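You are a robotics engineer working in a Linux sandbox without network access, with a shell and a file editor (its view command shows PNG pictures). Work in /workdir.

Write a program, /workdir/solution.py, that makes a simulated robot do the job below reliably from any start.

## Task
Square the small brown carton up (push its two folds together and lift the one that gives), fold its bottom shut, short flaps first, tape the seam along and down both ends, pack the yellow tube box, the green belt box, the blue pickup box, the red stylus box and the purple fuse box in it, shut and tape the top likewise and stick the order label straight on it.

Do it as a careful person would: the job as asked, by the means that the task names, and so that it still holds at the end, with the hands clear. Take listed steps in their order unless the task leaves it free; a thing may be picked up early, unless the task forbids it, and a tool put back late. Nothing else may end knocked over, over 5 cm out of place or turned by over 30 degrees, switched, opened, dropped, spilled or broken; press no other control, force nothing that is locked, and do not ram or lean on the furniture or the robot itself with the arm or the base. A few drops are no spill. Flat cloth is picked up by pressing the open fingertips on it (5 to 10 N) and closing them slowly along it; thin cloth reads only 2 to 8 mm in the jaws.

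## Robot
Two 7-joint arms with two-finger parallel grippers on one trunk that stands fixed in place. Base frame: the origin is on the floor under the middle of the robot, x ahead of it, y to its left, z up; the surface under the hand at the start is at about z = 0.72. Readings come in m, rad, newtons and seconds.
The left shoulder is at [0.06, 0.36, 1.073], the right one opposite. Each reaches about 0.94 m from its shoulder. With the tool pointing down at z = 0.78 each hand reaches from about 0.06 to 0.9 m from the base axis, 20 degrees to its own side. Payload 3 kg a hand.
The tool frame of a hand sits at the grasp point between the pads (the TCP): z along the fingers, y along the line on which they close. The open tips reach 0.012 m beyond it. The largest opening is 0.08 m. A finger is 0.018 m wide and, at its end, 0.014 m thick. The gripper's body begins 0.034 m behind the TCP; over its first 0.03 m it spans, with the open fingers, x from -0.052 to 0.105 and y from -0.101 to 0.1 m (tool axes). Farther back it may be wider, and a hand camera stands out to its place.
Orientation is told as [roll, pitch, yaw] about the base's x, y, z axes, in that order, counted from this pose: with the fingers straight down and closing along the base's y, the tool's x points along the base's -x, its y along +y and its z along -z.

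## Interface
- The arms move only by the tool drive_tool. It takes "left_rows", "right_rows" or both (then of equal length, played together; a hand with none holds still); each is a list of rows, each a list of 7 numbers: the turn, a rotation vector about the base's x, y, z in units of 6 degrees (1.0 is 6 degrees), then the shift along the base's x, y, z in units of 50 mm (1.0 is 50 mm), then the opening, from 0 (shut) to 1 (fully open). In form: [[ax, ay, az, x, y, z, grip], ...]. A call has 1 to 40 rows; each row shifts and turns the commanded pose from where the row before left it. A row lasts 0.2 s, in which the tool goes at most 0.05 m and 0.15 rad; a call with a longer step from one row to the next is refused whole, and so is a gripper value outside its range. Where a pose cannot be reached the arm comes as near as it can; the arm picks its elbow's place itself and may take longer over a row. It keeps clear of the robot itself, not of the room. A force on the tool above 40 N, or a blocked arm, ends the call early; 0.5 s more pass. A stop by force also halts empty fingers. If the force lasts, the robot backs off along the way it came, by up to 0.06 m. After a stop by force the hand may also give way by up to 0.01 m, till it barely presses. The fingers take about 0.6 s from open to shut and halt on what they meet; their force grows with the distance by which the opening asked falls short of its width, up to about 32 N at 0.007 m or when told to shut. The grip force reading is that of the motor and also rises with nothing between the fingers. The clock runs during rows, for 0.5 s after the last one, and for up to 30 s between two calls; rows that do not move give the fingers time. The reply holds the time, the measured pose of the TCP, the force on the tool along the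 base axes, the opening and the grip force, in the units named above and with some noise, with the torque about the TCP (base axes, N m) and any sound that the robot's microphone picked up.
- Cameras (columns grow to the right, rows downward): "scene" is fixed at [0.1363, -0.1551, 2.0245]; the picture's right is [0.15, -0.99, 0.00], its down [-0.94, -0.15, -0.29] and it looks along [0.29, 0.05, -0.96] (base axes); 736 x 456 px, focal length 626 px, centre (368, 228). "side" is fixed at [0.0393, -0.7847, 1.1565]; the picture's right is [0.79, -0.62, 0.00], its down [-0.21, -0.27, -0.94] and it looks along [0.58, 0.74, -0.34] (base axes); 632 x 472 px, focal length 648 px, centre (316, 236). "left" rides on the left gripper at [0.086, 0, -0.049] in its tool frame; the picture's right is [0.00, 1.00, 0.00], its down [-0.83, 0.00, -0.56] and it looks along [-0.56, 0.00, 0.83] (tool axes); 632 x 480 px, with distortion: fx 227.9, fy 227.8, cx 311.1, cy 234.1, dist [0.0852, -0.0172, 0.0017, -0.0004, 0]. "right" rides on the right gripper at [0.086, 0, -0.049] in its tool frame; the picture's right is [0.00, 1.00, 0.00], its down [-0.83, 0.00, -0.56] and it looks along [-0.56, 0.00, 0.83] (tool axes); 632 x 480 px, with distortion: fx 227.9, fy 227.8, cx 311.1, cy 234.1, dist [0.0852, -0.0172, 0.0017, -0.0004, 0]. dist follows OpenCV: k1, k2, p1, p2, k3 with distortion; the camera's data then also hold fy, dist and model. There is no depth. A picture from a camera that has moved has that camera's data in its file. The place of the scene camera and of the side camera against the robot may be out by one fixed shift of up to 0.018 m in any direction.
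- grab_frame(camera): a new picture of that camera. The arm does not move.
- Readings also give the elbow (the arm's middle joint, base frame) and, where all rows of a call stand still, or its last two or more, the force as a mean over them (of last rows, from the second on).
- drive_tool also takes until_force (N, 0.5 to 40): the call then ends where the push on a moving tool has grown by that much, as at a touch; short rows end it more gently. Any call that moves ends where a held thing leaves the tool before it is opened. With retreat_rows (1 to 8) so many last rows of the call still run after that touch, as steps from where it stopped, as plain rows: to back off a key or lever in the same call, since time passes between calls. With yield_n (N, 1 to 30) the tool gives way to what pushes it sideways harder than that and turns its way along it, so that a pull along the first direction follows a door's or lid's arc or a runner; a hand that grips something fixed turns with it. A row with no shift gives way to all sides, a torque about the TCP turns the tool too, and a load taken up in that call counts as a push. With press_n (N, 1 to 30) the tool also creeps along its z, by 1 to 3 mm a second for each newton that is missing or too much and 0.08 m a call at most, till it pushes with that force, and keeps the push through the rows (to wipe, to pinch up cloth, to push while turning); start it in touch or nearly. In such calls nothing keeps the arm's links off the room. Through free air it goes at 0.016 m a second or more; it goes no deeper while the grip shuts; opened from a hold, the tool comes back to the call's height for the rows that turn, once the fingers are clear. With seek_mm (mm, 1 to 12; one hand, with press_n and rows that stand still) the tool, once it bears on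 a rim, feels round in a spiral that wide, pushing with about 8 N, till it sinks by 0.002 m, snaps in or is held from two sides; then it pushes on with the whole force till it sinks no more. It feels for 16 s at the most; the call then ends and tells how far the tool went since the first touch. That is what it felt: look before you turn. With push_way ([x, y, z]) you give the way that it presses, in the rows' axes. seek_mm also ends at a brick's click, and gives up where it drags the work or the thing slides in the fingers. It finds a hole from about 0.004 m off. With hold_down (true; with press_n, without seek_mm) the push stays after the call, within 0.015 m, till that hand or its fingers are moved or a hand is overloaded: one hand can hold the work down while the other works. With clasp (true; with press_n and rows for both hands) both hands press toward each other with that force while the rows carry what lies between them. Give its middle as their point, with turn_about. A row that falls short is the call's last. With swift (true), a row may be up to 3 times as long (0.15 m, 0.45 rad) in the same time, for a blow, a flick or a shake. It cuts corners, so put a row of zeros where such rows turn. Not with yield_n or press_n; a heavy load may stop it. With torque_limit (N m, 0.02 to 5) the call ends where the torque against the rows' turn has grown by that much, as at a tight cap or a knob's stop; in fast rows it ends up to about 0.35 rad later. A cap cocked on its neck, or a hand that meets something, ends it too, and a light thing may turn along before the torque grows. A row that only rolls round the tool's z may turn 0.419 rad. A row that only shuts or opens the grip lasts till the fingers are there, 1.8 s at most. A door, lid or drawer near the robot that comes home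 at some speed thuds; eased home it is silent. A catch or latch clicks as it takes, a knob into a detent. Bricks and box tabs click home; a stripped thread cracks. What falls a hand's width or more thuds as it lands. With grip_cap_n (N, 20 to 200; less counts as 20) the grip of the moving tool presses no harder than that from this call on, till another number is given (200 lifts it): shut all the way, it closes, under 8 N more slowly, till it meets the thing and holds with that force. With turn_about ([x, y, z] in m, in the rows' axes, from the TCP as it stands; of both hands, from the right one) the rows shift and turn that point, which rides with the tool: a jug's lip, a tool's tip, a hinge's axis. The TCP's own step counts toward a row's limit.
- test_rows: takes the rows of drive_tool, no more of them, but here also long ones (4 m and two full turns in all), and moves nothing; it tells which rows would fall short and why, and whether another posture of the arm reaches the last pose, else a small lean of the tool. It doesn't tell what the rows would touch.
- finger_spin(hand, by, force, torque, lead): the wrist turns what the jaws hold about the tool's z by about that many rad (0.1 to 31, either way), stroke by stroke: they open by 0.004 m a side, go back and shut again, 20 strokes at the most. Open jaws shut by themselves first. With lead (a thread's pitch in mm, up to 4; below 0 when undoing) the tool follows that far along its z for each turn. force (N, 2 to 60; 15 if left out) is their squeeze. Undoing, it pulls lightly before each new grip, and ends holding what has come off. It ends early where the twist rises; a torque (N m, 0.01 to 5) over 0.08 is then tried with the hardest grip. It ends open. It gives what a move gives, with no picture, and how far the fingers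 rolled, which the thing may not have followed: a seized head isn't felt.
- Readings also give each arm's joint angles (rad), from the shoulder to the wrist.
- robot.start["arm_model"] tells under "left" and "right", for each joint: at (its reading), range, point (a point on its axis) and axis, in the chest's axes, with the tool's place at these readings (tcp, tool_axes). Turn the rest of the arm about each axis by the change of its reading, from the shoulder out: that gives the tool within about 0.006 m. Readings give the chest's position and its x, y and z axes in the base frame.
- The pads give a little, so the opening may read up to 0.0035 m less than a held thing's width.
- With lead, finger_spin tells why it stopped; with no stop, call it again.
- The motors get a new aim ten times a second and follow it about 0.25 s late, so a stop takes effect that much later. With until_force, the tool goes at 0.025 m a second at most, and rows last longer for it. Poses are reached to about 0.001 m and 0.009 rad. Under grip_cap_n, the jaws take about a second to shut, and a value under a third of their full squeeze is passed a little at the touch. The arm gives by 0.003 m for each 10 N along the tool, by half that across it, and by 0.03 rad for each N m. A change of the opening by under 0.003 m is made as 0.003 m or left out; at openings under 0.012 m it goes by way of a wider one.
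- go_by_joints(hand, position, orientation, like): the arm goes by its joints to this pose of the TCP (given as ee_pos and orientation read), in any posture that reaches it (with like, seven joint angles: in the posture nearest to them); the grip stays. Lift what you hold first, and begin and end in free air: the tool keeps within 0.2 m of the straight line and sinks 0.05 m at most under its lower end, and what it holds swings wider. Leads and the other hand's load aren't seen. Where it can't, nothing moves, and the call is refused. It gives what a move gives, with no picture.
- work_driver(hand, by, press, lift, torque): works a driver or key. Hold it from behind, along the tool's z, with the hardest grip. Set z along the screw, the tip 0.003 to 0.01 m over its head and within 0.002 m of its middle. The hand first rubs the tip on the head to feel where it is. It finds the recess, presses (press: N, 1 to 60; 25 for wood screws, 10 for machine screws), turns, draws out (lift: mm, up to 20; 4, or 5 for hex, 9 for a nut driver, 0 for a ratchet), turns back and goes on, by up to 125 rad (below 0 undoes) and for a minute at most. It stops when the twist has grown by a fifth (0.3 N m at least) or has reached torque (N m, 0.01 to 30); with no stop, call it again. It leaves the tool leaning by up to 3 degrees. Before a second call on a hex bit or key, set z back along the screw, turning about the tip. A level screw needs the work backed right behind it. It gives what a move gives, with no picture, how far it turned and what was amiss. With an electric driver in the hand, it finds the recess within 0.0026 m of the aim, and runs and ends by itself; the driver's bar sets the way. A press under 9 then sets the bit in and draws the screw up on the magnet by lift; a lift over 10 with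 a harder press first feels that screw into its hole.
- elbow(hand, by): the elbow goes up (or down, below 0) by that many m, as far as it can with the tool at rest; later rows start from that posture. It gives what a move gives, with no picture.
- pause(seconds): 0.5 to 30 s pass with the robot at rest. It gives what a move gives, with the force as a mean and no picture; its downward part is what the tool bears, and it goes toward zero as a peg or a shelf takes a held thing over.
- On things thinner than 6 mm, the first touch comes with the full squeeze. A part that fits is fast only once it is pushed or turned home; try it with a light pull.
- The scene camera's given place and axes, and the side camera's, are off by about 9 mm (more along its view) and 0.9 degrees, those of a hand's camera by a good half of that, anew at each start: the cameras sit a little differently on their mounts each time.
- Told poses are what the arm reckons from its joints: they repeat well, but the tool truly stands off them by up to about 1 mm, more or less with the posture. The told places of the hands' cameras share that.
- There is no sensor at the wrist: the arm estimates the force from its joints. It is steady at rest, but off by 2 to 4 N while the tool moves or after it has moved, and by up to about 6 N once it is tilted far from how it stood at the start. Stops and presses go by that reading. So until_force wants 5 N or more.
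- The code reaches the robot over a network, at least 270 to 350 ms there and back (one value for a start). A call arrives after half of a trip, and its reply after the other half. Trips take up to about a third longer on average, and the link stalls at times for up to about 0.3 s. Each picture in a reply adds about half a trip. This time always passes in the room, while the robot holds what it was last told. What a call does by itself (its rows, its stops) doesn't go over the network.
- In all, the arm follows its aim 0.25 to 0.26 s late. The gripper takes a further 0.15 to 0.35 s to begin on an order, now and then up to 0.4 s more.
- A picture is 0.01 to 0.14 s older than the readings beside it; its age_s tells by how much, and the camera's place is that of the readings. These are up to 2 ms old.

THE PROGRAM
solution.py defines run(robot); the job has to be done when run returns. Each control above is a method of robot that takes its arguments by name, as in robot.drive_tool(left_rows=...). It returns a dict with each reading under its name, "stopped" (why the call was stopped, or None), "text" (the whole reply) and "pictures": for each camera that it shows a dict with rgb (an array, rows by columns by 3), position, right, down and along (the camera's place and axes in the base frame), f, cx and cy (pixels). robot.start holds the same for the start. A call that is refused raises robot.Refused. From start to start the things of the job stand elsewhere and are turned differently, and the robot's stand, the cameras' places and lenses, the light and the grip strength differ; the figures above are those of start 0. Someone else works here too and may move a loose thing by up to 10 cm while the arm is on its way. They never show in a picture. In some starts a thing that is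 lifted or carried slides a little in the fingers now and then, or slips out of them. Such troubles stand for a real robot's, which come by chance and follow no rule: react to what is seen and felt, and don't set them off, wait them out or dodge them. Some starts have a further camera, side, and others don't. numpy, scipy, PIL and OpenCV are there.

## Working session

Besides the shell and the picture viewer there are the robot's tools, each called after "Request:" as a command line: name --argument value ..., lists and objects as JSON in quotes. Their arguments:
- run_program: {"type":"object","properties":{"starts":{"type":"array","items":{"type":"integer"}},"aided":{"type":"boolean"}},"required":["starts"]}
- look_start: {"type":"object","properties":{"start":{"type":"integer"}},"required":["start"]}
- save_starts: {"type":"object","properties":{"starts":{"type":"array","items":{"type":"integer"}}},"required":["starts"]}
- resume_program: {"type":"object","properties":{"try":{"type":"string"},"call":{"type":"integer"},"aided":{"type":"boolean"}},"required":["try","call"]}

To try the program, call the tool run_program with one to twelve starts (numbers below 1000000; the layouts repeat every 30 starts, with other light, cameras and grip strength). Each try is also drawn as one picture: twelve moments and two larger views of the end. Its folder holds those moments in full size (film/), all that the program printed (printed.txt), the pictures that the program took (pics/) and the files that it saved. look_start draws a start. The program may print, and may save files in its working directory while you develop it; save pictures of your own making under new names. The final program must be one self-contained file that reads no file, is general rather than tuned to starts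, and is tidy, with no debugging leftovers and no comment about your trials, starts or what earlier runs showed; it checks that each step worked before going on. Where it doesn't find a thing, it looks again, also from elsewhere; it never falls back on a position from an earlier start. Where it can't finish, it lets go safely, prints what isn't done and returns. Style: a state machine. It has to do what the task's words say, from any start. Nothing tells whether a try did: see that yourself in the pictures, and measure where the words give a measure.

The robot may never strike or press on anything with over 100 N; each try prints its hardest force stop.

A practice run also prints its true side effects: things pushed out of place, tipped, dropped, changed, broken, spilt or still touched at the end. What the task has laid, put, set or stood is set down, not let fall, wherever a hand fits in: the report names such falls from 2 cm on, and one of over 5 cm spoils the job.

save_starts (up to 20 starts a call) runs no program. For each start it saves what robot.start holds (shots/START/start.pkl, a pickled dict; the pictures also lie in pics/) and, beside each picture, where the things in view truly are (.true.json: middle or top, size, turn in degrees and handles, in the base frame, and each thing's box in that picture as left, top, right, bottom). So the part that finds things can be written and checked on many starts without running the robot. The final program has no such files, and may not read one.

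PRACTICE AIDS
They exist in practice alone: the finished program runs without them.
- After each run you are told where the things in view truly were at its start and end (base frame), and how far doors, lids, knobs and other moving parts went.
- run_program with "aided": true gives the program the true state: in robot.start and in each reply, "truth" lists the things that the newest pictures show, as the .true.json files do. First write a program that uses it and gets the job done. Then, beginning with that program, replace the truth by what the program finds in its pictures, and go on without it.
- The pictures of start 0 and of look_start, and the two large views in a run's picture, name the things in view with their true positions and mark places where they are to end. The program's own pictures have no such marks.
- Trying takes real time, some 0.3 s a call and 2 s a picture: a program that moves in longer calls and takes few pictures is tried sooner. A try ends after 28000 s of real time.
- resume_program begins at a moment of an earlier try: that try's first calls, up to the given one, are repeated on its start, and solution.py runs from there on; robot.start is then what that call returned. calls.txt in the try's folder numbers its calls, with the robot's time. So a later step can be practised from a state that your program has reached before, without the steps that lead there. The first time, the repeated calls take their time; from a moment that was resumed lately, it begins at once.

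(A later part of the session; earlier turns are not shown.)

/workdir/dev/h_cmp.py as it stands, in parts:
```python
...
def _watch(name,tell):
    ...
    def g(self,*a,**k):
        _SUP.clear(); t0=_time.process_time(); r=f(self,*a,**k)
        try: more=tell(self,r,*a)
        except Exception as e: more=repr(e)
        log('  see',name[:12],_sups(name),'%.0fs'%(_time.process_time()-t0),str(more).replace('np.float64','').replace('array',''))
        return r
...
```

Request:
run_program --starts '[1003,1036]' --aided true

```text
start 1003: the program ran to its end; ended at 328 s after 185 calls; force stops 0; side effects: none; picture: runs/075_start1003/film.png
truly, at the start (base frame, m): small brown carton middle [0.585, 0.018, 0.732], turned -90.0 degrees; yellow tube box middle [0.735, 0.205, 0.747], turned -90.0 degrees; small brown carton inside top [0.548, 0.017, 0.801], turned -90.0 degrees; green belt box middle [0.655, 0.205, 0.741], turned -90.0 degrees; blue pickup box middle [0.433, 0.165, 0.745], turned 136.0 degrees; red stylus box middle [0.815, 0.149, 0.733], turned -68.0 degrees; purple fuse box middle [0.512, 0.171, 0.741], turned -99.0 degrees; order label middle [0.673, -0.308, 0.805], turned -90.0 degrees; small brown carton right wall middle [0.585, -0.15, 0.734], turned to 2.0 degrees (shut 90.0, open 0.0); small brown carton back wall middle [0.585, -0.117, 0.74], turned to 178.0 degrees (shut 90.0, open 0.0); small brown carton right bottom flap middle [0.511, -0.15, 0.734], turned to -0.0 degrees (shut 90.0, open 0.0); small brown carton back bottom flap middle [0.507, -0.117, 0.74], turned to 0.0 degrees (shut 90.0, open 0.0); small brown carton right top flap middle [0.659, -0.15, 0.734], turned to -0.0 degrees (shut 90.0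, open 0.0); label feeder middle [0.711, -0.308, 0.767], turned -90.0 degrees; small brown carton back top flap middle [0.663, -0.117, 0.74], turned to 0.0 degrees (shut 90.0, open 0.0); packing job board middle [0.61, -0.1, 0.725], turned -90.0 degrees
truly, at the end (base frame, m): yellow tube box middle [0.735, 0.205, 0.747], turned -90.0 degrees; small brown carton inside top [0.548, 0.017, 0.801], turned -90.0 degrees; green belt box middle [0.63, 0.21, 0.741], turned -90.0 degrees; blue pickup box middle [0.511, 0.346, 0.744], turned 0.0 degrees; red stylus box middle [0.691, 0.359, 0.733], turned -90.0 degrees; purple fuse box middle [0.512, 0.171, 0.741], turned -99.0 degrees; order label middle [0.673, -0.308, 0.805], turned -90.0 degrees; small brown carton left top flap middle [0.659, 0.05, 0.738], turned to 0.0 degrees (shut 90.0, open 0.0); small brown carton left wall middle [0.585, 0.05, 0.738], turned to 2.0 degrees (shut 90.0, open 0.0); small brown carton front top flap middle [0.663, 0.018, 0.732], turned to 0.0 degrees (shut 90.0, open 0.0); small brown carton left bottom flap middle [0.511, 0.05, 0.738], turned to 0.0 degrees (shut 90.0, open 0.0); small brown carton front bottom flap middle [0.507, 0.018, 0.732], turned to 0.0 degrees (shut 90.0, open 0.0)
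truly, parts that move: small brown carton right wall turns from 90 (shut) to 0 (open) degrees: 2 at the start, 2 to 2 on the way, 2 at the end; small brown carton back wall turns from 90 (shut) to 0 (open) degrees: 178 at the start, 178 to 178 on the way, 178 at the end; small brown carton right bottom flap turns from 90 (shut) to 0 (open) degrees: -0 at the start, -0 to -0 on the way, -0 at the end; small brown carton back bottom flap turns from 90 (shut) to 0 (open) degrees: 0 at the start, 0 to 0 on the way, 0 at the end; small brown carton right top flap turns from 90 (shut) to 0 (open) degrees: -0 at the start, -0 to -0 on the way, -0 at the end; small brown carton back top flap turns from 90 (shut) to 0 (open) degrees: 0 at the start, 0 to 0 on the way, 0 at the end; small brown carton left bottom flap turns from 90 (shut) to 0 (open) degrees: 0 at the start, 0 to 0 on the way, 0 at the end; small brown carton front bottom flap turns from 90 (shut) to 0 (open) degrees: 0 at the start, 0 to 0 on the way, 0 at the end
While withdrawing: a pose was out of reach
While withdrawing: a pose was out of reach
While withdrawing: a pose was out of reach
While withdrawing: a pose was out of reach

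start 1036: the program ran to its end; ended at 409 s after 244 calls; force stops 0; side effects: none; picture: runs/075_start1036/film.png
truly, at the start (base frame, m): small brown carton middle [0.585, 0.118, 0.732], turned -90.0 degrees; yellow tube box middle [0.735, 0.305, 0.747], turned -90.0 degrees; small brown carton inside top [0.548, 0.117, 0.801], turned -90.0 degrees; green belt box middle [0.813, 0.267, 0.736], turned -33.0 degrees; blue pickup box middle [0.455, 0.404, 0.743], turned 2.0 degrees; red stylus box middle [0.57, 0.27, 0.743], turned -90.0 degrees; purple fuse box middle [0.518, 0.29, 0.741], turned 93.0 degrees; order label middle [0.673, -0.208, 0.805], turned -90.0 degrees; small brown carton back bottom flap middle [0.507, -0.017, 0.74], turned to 0.0 degrees (shut 90.0, open 0.0); small brown carton back wall middle [0.585, -0.017, 0.74], turned to 178.0 degrees (shut 90.0, open 0.0); small brown carton left bottom flap middle [0.511, 0.15, 0.738], turned to 0.0 degrees (shut 90.0, open 0.0); small brown carton left wall middle [0.585, 0.15, 0.738], turned to 2.0 degrees (shut 90.0, open 0.0); small brown carton front bottom flap middle [0.507, 0.118, 0.732], turned to 0.0 degrees (shut 90.0, open 0.0); packing job board middle [0.61, 0.0, 0.725], turned -90.0 degrees; small brown carton left top flap middle [0.659, 0.15, 0.738], turned to 0.0 degrees (shut 90.0, open 0.0); small brown carton back top flap middle [0.663, -0.017, 0.74], turned to 0.0 degrees (shut 90.0, open 0.0)
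truly, at the end (base frame, m): small brown carton middle [0.585, 0.117, 0.732], turned -90.0 degrees; yellow tube box middle [0.735, 0.305, 0.747], turned -90.0 degrees; small brown carton inside top [0.548, 0.117, 0.801], turned -90.0 degrees; green belt box middle [0.689, 0.459, 0.731], turned -90.0 degrees; blue pickup box middle [0.511, 0.446, 0.744], turned -1.0 degrees; red stylus box middle [0.63, 0.31, 0.743], turned 180.0 degrees; purple fuse box middle [0.518, 0.29, 0.741], turned 93.0 degrees; order label middle [0.673, -0.208, 0.805], turned -90.0 degrees; small brown carton left wall middle [0.585, 0.15, 0.738], turned to 2.0 degrees (shut 90.0, open 0.0); small brown carton left top flap middle [0.659, 0.15, 0.738], turned to 0.0 degrees (shut 90.0, open 0.0); small brown carton left bottom flap middle [0.511, 0.15, 0.738], turned to 0.0 degrees (shut 90.0, open 0.0); small brown carton front top flap middle [0.663, 0.117, 0.732], turned to 0.0 degrees (shut 90.0, open 0.0); small brown carton front bottom flap middle [0.507, 0.117, 0.732], turned to 0.0 degrees (shut 90.0, open 0.0); packing job board middle [0.61, 0.0, 0.725], turned -90.0 degrees; small brown carton back wall middle [0.585, -0.017, 0.74], turned to 178.0 degrees (shut 90.0, open 0.0); small brown carton back top flap middle [0.663, -0.017, 0.74], turned to 0.0 degrees (shut 90.0, open 0.0)
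truly, parts that move: small brown carton back bottom flap turns from 90 (shut) to 0 (open) degrees: 0 at the start, 0 to 0 on the way, 0 at the end; small brown carton back wall turns from 90 (shut) to 0 (open) degrees: 178 at the start, 178 to 178 on the way, 178 at the end; small brown carton left bottom flap turns from 90 (shut) to 0 (open) degrees: 0 at the start, 0 to 0 on the way, 0 at the end; small brown carton left wall turns from 90 (shut) to 0 (open) degrees: 2 at the start, 2 to 2 on the way, 2 at the end; small brown carton front bottom flap turns from 90 (shut) to 0 (open) degrees: 0 at the start, 0 to 0 on the way, 0 at the end; small brown carton left top flap turns from 90 (shut) to 0 (open) degrees: 0 at the start, 0 to 0 on the way, 0 at the end; small brown carton back top flap turns from 90 (shut) to 0 (open) degrees: 0 at the start, 0 to 0 on the way, 0 at the end; small brown carton front top flap turns from 90 (shut) to 0 (open) degrees: 0 at the start, 0 to 0 on the way, 0 at the end
While withdrawing: a pose was out of reach
While withdrawing: a pose was out of reach
While withdrawing: a pose was out of reach
While withdrawing: a pose was out of reach
While withdrawing: a pose was out of reach
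While withdrawing: a pose was out of reach
```

```bash
cd /workdir; for d in $(ls -d runs/* | tail -2); do echo == $d; cat $d/printed.txt | tail -5; grep -v "^  #" $d/log.txt | cut -c1-190 | sed 's/np.float64//g'; done
```

```text
== runs/075_start1003
While withdrawing: a pose was out of reach
While withdrawing: a pose was out of reach
While withdrawing: a pose was out of reach
While withdrawing: a pose was out of reach
[0] survey t=0 None
  see find_box [0.58, 0.7, 0.58, 0.7, 0.3, 0.31, 0.49, 0.59] 7s ('yellow', [73.7, 20.4, 74.7], 'yaw-90', 'tilt0', 'h0.034', [2.0, -0.9, 0.0], -90.0, 0)
  see find_box [0.57, 0.58, 0.43, 0.44, 0.32, 0.32, 0.45, 0.45] 7s ('green ', [65.5, 20.4, 74.1], 'yaw90', 'tilt0', 'h0.022', [-0.4, -0.7, 0.0], -90.0, 0)
  see find_box [0.88] 1s ('blue p', [43.3, 16.4, 74.3], 'yaw47', 'tilt13', 'h0.034', [-0.4, -1.0, -2.0], 136.0, 14)
  see find_box [0.36, 0.45, 0.34, 0.35, 0.36, 0.4, 0.39, 0.39] 4s ('red st', [81.2, 14.6, 73.3], 'yaw123', 'tilt0', 'h0.026', [-3.2, -2.7, 0.0], -68.0, 0)
  see find_box [0.74, 0.74] 1s ('purple', [51.4, 17.0, 74.1], 'yaw81', 'tilt0', 'h0.022', [2.1, -0.9, 0.0], -99.0, 0)
[1] clear t=11 lying 0.585 -0.051 y-0.4 s88 [0 0 0 0]
  see find_box [0.97] 0s ('blue p', [43.4, 16.5, 74.4], 'yaw48', 'tilt15', 'h0.034', [1.2, -0.1, -0.9], 136.0, 14)
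  see find_box [1.0] 0s ('red st', [81.7, 14.8, 73.3], 'yaw111', 'tilt0', 'h0.026', [1.7, -1.2, 0.0], -68.0, 0)
[2] assess t=81 lying 0.585 -0.051 y-0.4 s88 [0 0 0 0]
  see find_carton [0.89] 0s ('lying', 'lying', [0.6, -1.7], [-0.3, -0.3], [0, 0, 0, 0], [0, 0, 0, 0])
  see find_box [1.0] 0s ('blue p', [51.1, 36.0, 73.7], 'yaw0', 'tilt0', 'h0.034', [0.3, 0.3, 0.0], 90.0, 0)
GRIP blue pickup box Grip(quarter_turns=2, depth=0.014, offset=0.0, pitch=-18, roll=0.0, yaw=0.0, lean=((0.0), (1.1744993893988254), (0.0)))
  see find_box [0.87] 0s ('blue p', [51.4, 34.3, 74.8], 'yaw88', 'tilt24', 'h0.034', [2.7, -2.7, 4.3], 0.0, 90)
  see find_box [0.74, 0.74] 1s ('blue p', [51.2, 34.3, 74.6], 'yaw90', 'tilt31', 'h0.034', [1.3, -2.9, 2.4], 0.0, 90)
  see find_box [0.57, 0.57, 1.0] 1s ('blue p', [51.3, 34.6, 74.4], 'yaw90', 'tilt0', 'h0.048', [1.6, -0.0, 0.0], 0.0, 90)
GRIP blue pickup box None
  see find_box [0.76, 0.76] 0s ('blue p', [51.4, 34.4, 74.8], 'yaw95', 'tilt33', 'h0.034', [3.2, -1.9, 4.1], 0.0, 90)
  see find_box [0.59, 0.59, 1.0] 1s ('blue p', [51.2, 34.6, 74.4], 'yaw90', 'tilt0', 'h0.048', [1.4, -0.1, 0.0], 0.0, 90)
  see find_box [0.76, 0.76] 0s ('blue p', [51.3, 34.7, 74.5], 'yaw90', 'tilt24', 'h0.034', [2.0, 0.6, 1.1], 0.0, 90)
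TROUBLE the blue pickup box is not where it was seen
  see find_box [0.57, 0.57, 1.0] 0s ('blue p', [51.3, 34.6, 74.4], 'yaw90', 'tilt0', 'h0.048', [1.5, 0.1, 0.0], 0.0, 90)
GRIP blue pickup box None
  see find_box [0.76, 0.76] 0s ('blue p', [51.4, 34.4, 74.7], 'yaw95', 'tilt31', 'h0.034', [2.9, -2.4, 3.5], 0.0, 90)
  see find_box [0.59, 0.59, 1.0] 1s ('blue p', [51.2, 34.6, 74.4], 'yaw90', 'tilt0', 'h0.048', [1.4, 0.2, 0.0], 0.0, 90)
  see find_box [0.75, 0.75] 0s ('blue p', [51.4, 34.4, 74.8], 'yaw94', 'tilt32', 'h0.034', [3.2, -2.3, 3.5], 0.0, 90)
TROUBLE the blue pickup box is not where it was seen
  see find_box [0.62, 0.62, 1.0] 1s ('blue p', [51.3, 34.6, 74.4], 'yaw89', 'tilt0', 'h0.048', [1.6, -0.0, 0.0], 0.0, 90)
GRIP blue pickup box None
  see find_box [0.79, 0.79] 0s ('blue p', [51.3, 34.6, 74.5], 'yaw89', 'tilt25', 'h0.034', [1.7, 0.0, 1.1], 0.0, 90)
  see find_box [0.53, 0.53, 1.0] 0s ('blue p', [51.3, 34.6, 74.4], 'yaw90', 'tilt0', 'h0.048', [1.8, 0.1, 0.0], 0.0, 90)
  see find_box [0.75, 0.75] 0s ('blue p', [51.4, 34.4, 74.7], 'yaw94', 'tilt30', 'h0.034', [3.1, -2.3, 3.1], 0.0, 90)
TROUBLE the blue pickup box is not where it was seen
FAILED blue pickup box
BACK
FLAT blue pickup box [0.048 0.048 0.034]
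  see find_box [1.0] 0s ('purple', [51.2, 17.1, 74.1], 'yaw81', 'tilt0', 'h0.022', [-0.4, 0.2, 0.0], -99.0, 0)
GRIP purple fuse box Grip(quarter_turns=1, depth=0.014, offset=0.0, pitch=-18, roll=0.0, yaw=0.0, lean=((1.1580474917927135), (0.0), (0.0)))
TROUBLE there is no free place for the purple fuse box
  see find_box [1.0] 0s ('purple', [51.3, 17.1, 74.1], 'yaw81', 'tilt0', 'h0.022', [0.5, 0.3, 0.0], -99.0, 0)
GRIP purple fuse box Grip(quarter_turns=1, depth=0.014, offset=0.0, pitch=-18, roll=0.0, yaw=0.0, lean=((1.1580474917927135), (0.0), (0.0)))
TROUBLE there is no free place for the purple fuse box
  see find_box [0.99] 0s ('purple', [51.3, 17.1, 74.1], 'yaw81', 'tilt0', 'h0.022', [0.5, -0.1, 0.0], -99.0, 0)
GRIP purple fuse box Grip(quarter_turns=1, depth=0.014, offset=0.0, pitch=-18, roll=0.0, yaw=0.0, lean=((1.1580474917927135), (0.0), (0.0)))
TROUBLE there is no free place for the purple fuse box
  see find_box [1.0] 0s ('purple', [51.3, 17.1, 74.1], 'yaw81', 'tilt0', 'h0.022', [0.8, 0.0, 0.0], -99.0, 0)
GRIP purple fuse box Grip(quarter_turns=1, depth=0.014, offset=0.0, pitch=-18, roll=0.0, yaw=0.0, lean=((1.1580474917927135), (0.0), (0.0)))
TROUBLE there is no free place for the purple fuse box
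FAILED purple fuse box
BACK
FLAT purple fuse box [0.055 0.03  0.022]
GRIP green belt box None
  see find_box [0.95] 0s ('green ', [65.6, 20.4, 74.1], 'yaw90', 'tilt0', 'h0.022', [1.4, -1.2, 0.0], -90.0, 0)
TROUBLE the fingers met something at the green belt box
  see find_box [0.69, 0.69, 0.6, 0.44] 1s ('green ', [59.5, 25.0, 74.1], 'yaw86', 'tilt0', 'h0.022', [0.4, -0.4, 0.0], -92.0, 0)
GRIP green belt box None
  see find_box [0.76, 0.98] 0s ('green ', [59.7, 24.9, 74.1], 'yaw88', 'tilt0', 'h0.022', [1.6, -1.2, 0.0], -92.0, 0)
GRIP green belt box None
  see find_box [0.96] 0s ('green ', [63.2, 20.9, 74.1], 'yaw90', 'tilt0', 'h0.022', [1.7, -1.5, 0.0], -90.0, 0)
GRIP green belt box None
  see find_box [0.96] 0s ('green ', [63.1, 20.8, 74.1], 'yaw90', 'tilt0', 'h0.022', [1.3, -1.3, 0.0], -90.0, 0)
FAILED green belt box
BACK
FLAT green belt box [0.075 0.045 0.022]
  see find_box [1.0] 0s ('red st', [69.2, 35.8, 73.3], 'yaw90', 'tilt0', 'h0.026', [1.3, -0.8, 0.0], -90.0, 0)
GRIP red stylus box Grip(quarter_turns=0, depth=0.014, offset=0.0, pitch=-18, roll=0.0, yaw=0.0, lean=((-0.0), (-1.1653112865556676), (-0.0)))
TROUBLE there is no free place for the red stylus box
  see find_box [1.0] 0s ('red st', [69.3, 35.8, 73.3], 'yaw90', 'tilt0', 'h0.026', [1.6, -1.1, 0.0], -90.0, 0)
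GRIP red stylus box Grip(quarter_turns=0, depth=0.014, offset=0.0, pitch=-18, roll=0.0, yaw=0.0, lean=((-0.0), (-1.1653112865556676), (-0.0)))
TROUBLE there is no free place for the red stylus box
  see find_box [1.0] 0s ('red st', [69.2, 35.8, 73.3], 'yaw90', 'tilt0', 'h0.026', [1.5, -1.3, 0.0], -90.0, 0)
GRIP red stylus box Grip(quarter_turns=0, depth=0.014, offset=0.0, pitch=-18, roll=0.0, yaw=0.0, lean=((-0.0), (-1.1653112865556676), (-0.0)))
TROUBLE there is no free place for the red stylus box
  see find_box [1.0] 0s ('red st', [69.2, 35.8, 73.3], 'yaw90', 'tilt0', 'h0.026', [1.3, -0.9, 0.0], -90.0, 0)
GRIP red stylus box Grip(quarter_turns=0, depth=0.014, offset=0.0, pitch=-18, roll=0.0, yaw=0.0, lean=((-0.0), (-1.1653112865556676), (-0.0)))
TROUBLE there is no free place for the red stylus box
FAILED red stylus box
BACK
FLAT red stylus box [0.036 0.03  0.026]
END t=328 grip 0.2
== runs/075_start1036
While withdrawing: a pose was out of reach
While withdrawing: a pose was out of reach
While withdrawing: a pose was out of reach
While withdrawing: a pose was out of reach
While withdrawing: a pose was out of reach
[0] survey t=0 None
  see find_box [0.8, 0.89, 0.65] 2s ('yellow', [73.6, 30.5, 74.7], 'yaw89', 'tilt0', 'h0.034', [1.4, 0.5, 0.0], -90.0, 0)
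  see find_box [0.48, 0.37, 0.34, 0.29, 0.35, 0.15] 5s ('green ', [81.5, 26.7, 73.5], 'yaw148', 'tilt7', 'h0.022', [2.2, 0.4, -1.1], -33.0, 7)
  see find_box [0.8, 0.19, 0.54] 2s ('blue p', [45.5, 40.4, 74.3], 'yaw92', 'tilt16', 'h0.034', [-0.4, 0.3, -0.5], 2.0, 18)
  see find_box [0.63, 0.63, 0.58, 0.58, 0.67, 0.67] 2s ('red st', [57.0, 27.0, 74.3], 'yaw-0', 'tilt0', 'h0.026', [-0.4, -0.1, 0.0], -90.0, 0)
  see find_box [0.81] 1s ('purple', [51.8, 29.0, 74.1], 'yaw93', 'tilt0', 'h0.022', [0.2, 0.4, 0.0], 93.0, 0)
[1] clear t=12 lying 0.585 0.050 y-0.1 s88 [0 0 0 0]
  see find_box [0.95] 0s ('green ', [81.3, 26.6, 73.8], 'yaw147', 'tilt11', 'h0.022', [-0.3, -0.6, 1.7], -33.0, 7)
[2] assess t=50 lying 0.585 0.050 y-0.1 s88 [0 0 0 0]
  see find_carton [0.87] 0s ('lying', 'lying', [0.5, -1.2], [-0.0, -0.6], [0, 0, 0, 0], [0, 0, 0, 0])
  see find_box [0.72, 0.97] 0s ('blue p', [45.5, 40.3, 74.3], 'yaw91', 'tilt17', 'h0.034', [-0.0, -1.1, -0.0], 2.0, 18)
GRIP blue pickup box Grip(quarter_turns=0, depth=0.014, offset=0.0, pitch=-18, roll=0.0, yaw=0.0, lean=((-0.0), (-1.1744993893988254), (-0.0)))
  see find_box [0.91] 0s ('blue p', [51.2, 44.5, 74.7], 'yaw174', 'tilt22', 'h0.034', [0.7, -1.3, 3.5], -1.0, 90)
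  see find_box [0.56, 0.56, 0.81, 0.81, 0.46, 0.46, 1.0] 1s ('blue p', [51.1, 44.7, 74.4], 'yaw-179', 'tilt0', 'h0.048', [-0.3, 1.1, 0.0], -1.0, 90)
GRIP blue pickup box None
  see find_box [0.76, 0.76] 0s ('blue p', [51.2, 44.4, 74.8], 'yaw-178', 'tilt32', 'h0.034', [1.4, -1.8, 3.9], -1.0, 90)
  see find_box [0.59, 0.59, 1.0] 1s ('blue p', [51.1, 44.6, 74.4], 'yaw180', 'tilt0', 'h0.048', [-0.3, 0.1, 0.0], -1.0, 90)
  see find_box [0.74, 0.74] 0s ('blue p', [51.2, 44.4, 74.7], 'yaw-178', 'tilt31', 'h0.034', [1.3, -2.1, 3.4], -1.0, 90)
TROUBLE the blue pickup box is not where it was seen
  see find_box [0.62, 0.62, 1.0] 1s ('blue p', [51.0, 44.7, 74.4], 'yaw180', 'tilt0', 'h0.048', [-0.7, 0.7, 0.0], -1.0, 90)
GRIP blue pickup box None
  see find_box [0.76, 0.76] 0s ('blue p', [50.9, 44.4, 74.7], 'yaw177', 'tilt32', 'h0.034', [-1.8, -1.9, 3.5], -1.0, 90)
  see find_box [0.59, 0.59, 1.0] 1s ('blue p', [51.0, 44.6, 74.4], 'yaw179', 'tilt0', 'h0.048', [-0.7, 0.3, 0.0], -1.0, 90)
  see find_box [0.75, 0.75] 0s ('blue p', [50.9, 44.4, 74.8], 'yaw177', 'tilt33', 'h0.034', [-1.8, -1.9, 3.8], -1.0, 90)
TROUBLE the blue pickup box is not where it was seen
GRIP blue pickup box None
  see find_box [0.59, 0.59, 1.0] 0s ('blue p', [51.1, 44.6, 74.4], 'yaw179', 'tilt0', 'h0.048', [-0.4, 0.0, 0.0], -1.0, 90)
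  see find_box [0.77, 0.77] 0s ('blue p', [50.9, 44.4, 74.8], 'yaw178', 'tilt33', 'h0.034', [-1.8, -2.1, 3.8], -1.0, 90)
  see find_box [0.59, 0.59, 1.0] 1s ('blue p', [51.0, 44.6, 74.4], 'yaw179', 'tilt0', 'h0.048', [-0.7, 0.3, 0.0], -1.0, 90)
TROUBLE the blue pickup box is not where it was seen
FAILED blue pickup box
BACK
  see find_box [0.76, 0.76] 0s ('blue p', [50.9, 44.4, 74.8], 'yaw178', 'tilt35', 'h0.034', [-2.0, -1.8, 4.2], -1.0, 90)
GRIP blue pickup box None
  see find_box [0.59, 0.59, 1.0] 1s ('blue p', [51.1, 44.6, 74.4], 'yaw179', 'tilt0', 'h0.048', [-0.3, -0.0, 0.0], -1.0, 90)
  see find_box [0.78, 0.78] 0s ('blue p', [51.2, 44.4, 74.8], 'yaw-178', 'tilt33', 'h0.034', [1.3, -2.3, 4.0], -1.0, 90)
  see find_box [0.59, 0.59, 1.0] 0s ('blue p', [51.1, 44.6, 74.4], 'yaw179', 'tilt0', 'h0.048', [-0.4, 0.1, 0.0], -1.0, 90)
TROUBLE the blue pickup box is not where it was seen
  see find_box [0.76, 0.76] 0s ('blue p', [50.9, 44.4, 74.8], 'yaw177', 'tilt34', 'h0.034', [-1.9, -1.6, 4.1], -1.0, 90)
GRIP blue pickup box None
  see find_box [0.59, 0.59, 1.0] 1s ('blue p', [51.0, 44.6, 74.4], 'yaw180', 'tilt0', 'h0.048', [-0.7, -0.0, 0.0], -1.0, 90)
  see find_box [0.76, 0.76] 0s ('blue p', [51.0, 44.5, 74.8], 'yaw178', 'tilt35', 'h0.034', [-1.4, -1.5, 4.2], -1.0, 90)
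  see find_box [0.59, 0.59, 1.0] 1s ('blue p', [51.1, 44.7, 74.4], 'yaw180', 'tilt0', 'h0.048', [-0.5, 0.6, 0.0], -1.0, 90)
TROUBLE the blue pickup box is not where it was seen
  see find_box [0.76, 0.76] 0s ('blue p', [50.9, 44.4, 74.8], 'yaw178', 'tilt33', 'h0.034', [-1.9, -1.7, 3.8], -1.0, 90)
GRIP blue pickup box None
  see find_box [0.59, 0.59, 1.0] 1s ('blue p', [51.1, 44.6, 74.4], 'yaw180', 'tilt0', 'h0.048', [-0.3, 0.3, 0.0], -1.0, 90)
  see find_box [0.76, 0.76] 0s ('blue p', [50.9, 44.4, 74.7], 'yaw177', 'tilt31', 'h0.034', [-1.5, -2.0, 3.2], -1.0, 90)
  see find_box [0.59, 0.59, 1.0] 1s ('blue p', [51.1, 44.6, 74.4], 'yaw179', 'tilt0', 'h0.048', [-0.4, -0.0, 0.0], -1.0, 90)
TROUBLE the blue pickup box is not where it was seen
  see find_box [0.78, 0.78] 0s ('blue p', [51.1, 44.7, 74.5], 'yaw-179', 'tilt23', 'h0.034', [-0.3, 0.6, 1.0], -1.0, 90)
GRIP blue pickup box None
  see find_box [0.61, 0.61, 1.0] 1s ('blue p', [51.1, 44.6, 74.4], 'yaw179', 'tilt0', 'h0.048', [-0.3, 0.3, 0.0], -1.0, 90)
  see find_box [0.77, 0.77] 0s ('blue p', [51.1, 44.7, 74.5], 'yaw-179', 'tilt22', 'h0.034', [-0.3, 0.5, 0.6], -1.0, 90)
  see find_box [0.59, 0.59, 1.0] 1s ('blue p', [51.1, 44.6, 74.4], 'yaw179', 'tilt0', 'h0.048', [-0.1, -0.2, 0.0], -1.0, 90)
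TROUBLE the blue pickup box is not where it was seen
FAILED blue pickup box
  see find_box [0.99] 0s ('purple', [51.8, 29.0, 74.1], 'yaw93', 'tilt0', 'h0.022', [0.0, 0.1, 0.0], 93.0, 0)
GRIP purple fuse box Grip(quarter_turns=1, depth=0.014, offset=0.0, pitch=-18, roll=0.0, yaw=0.0, lean=((1.1580474917927135), (0.0), (0.0)))
TROUBLE there is no free place for the purple fuse box
  see find_box [1.0] 0s ('purple', [51.8, 29.0, 74.1], 'yaw93', 'tilt0', 'h0.022', [0.0, -0.0, 0.0], 93.0, 0)
GRIP purple fuse box Grip(quarter_turns=1, depth=0.014, offset=0.0, pitch=-18, roll=0.0, yaw=0.0, lean=((1.1580474917927135), (0.0), (0.0)))
TROUBLE there is no free place for the purple fuse box
  see find_box [1.0] 0s ('purple', [51.8, 29.0, 74.1], 'yaw93', 'tilt0', 'h0.022', [0.0, 0.0, 0.0], 93.0, 0)
GRIP purple fuse box Grip(quarter_turns=1, depth=0.014, offset=0.0, pitch=-18, roll=0.0, yaw=0.0, lean=((1.1580474917927135), (0.0), (0.0)))
TROUBLE there is no free place for the purple fuse box
  see find_box [1.0] 0s ('purple', [51.8, 29.0, 74.1], 'yaw93', 'tilt0', 'h0.022', [0.0, 0.2, 0.0], 93.0, 0)
GRIP purple fuse box Grip(quarter_turns=1, depth=0.014, offset=0.0, pitch=-18, roll=0.0, yaw=0.0, lean=((1.1580474917927135), (0.0), (0.0)))
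TROUBLE there is no free place for the purple fuse box
FAILED purple fuse box
BACK
FLAT purple fuse box [0.055 0.03  0.022]
GRIP green belt box None
  see find_box [1.0] 0s ('green ', [69.1, 45.9, 73.1], 'yaw90', 'tilt0', 'h0.022', [-0.0, -0.7, 0.0], -90.0, 0)
GRIP green belt box None
  see find_box [1.0] 0s ('green ', [68.9, 45.9, 73.1], 'yaw90', 'tilt0', 'h0.022', [0.3, -0.9, 0.0], -90.0, 0)
GRIP green belt box None
  see find_box [1.0] 0s ('green ', [68.9, 45.9, 73.1], 'yaw90', 'tilt0', 'h0.022', [0.1, -0.7, 0.0], -90.0, 0)
GRIP green belt box None
  see find_box [1.0] 0s ('green ', [69.0, 46.0, 73.1], 'yaw90', 'tilt0', 'h0.022', [0.6, -0.3, 0.0], -90.0, 0)
FAILED green belt box
BACK
FLAT green belt box [0.075 0.045 0.022]
GRIP red stylus box None
  see find_box [1.0] 0s ('red st', [57.0, 27.0, 74.3], 'yaw0', 'tilt0', 'h0.026', [0.4, -0.0, 0.0], -90.0, 0)
  see find_box [0.99] 0s ('red st', [63.0, 31.0, 74.3], 'yaw-90', 'tilt0', 'h0.026', [0.2, 0.2, 0.0], 180.0, 0)
GRIP red stylus box Grip(quarter_turns=3, depth=0.014, offset=0.0, pitch=-18, roll=0.0, yaw=0.0, lean=((-1.1653112865556676), (-0.0), (-0.0)))
TROUBLE there is no free place for the red stylus box
  see find_box [1.0] 0s ('red st', [63.0, 31.0, 74.3], 'yaw-90', 'tilt0', 'h0.026', [-0.1, 0.3, 0.0], 180.0, 0)
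GRIP red stylus box Grip(quarter_turns=3, depth=0.014, offset=0.0, pitch=-18, roll=0.0, yaw=0.0, lean=((-1.1653112865556676), (-0.0), (-0.0)))
TROUBLE there is no free place for the red stylus box
  see find_box [1.0] 0s ('red st', [63.0, 31.0, 74.3], 'yaw-90', 'tilt0', 'h0.026', [-0.1, 0.2, 0.0], 180.0, 0)
GRIP red stylus box Grip(quarter_turns=3, depth=0.014, offset=0.0, pitch=-18, roll=0.0, yaw=0.0, lean=((-1.1653112865556676), (-0.0), (-0.0)))
TROUBLE there is no free place for the red stylus box
FAILED red stylus box
BACK
FLAT red stylus box [0.03  0.036 0.026]
END t=409 grip 0.2
```

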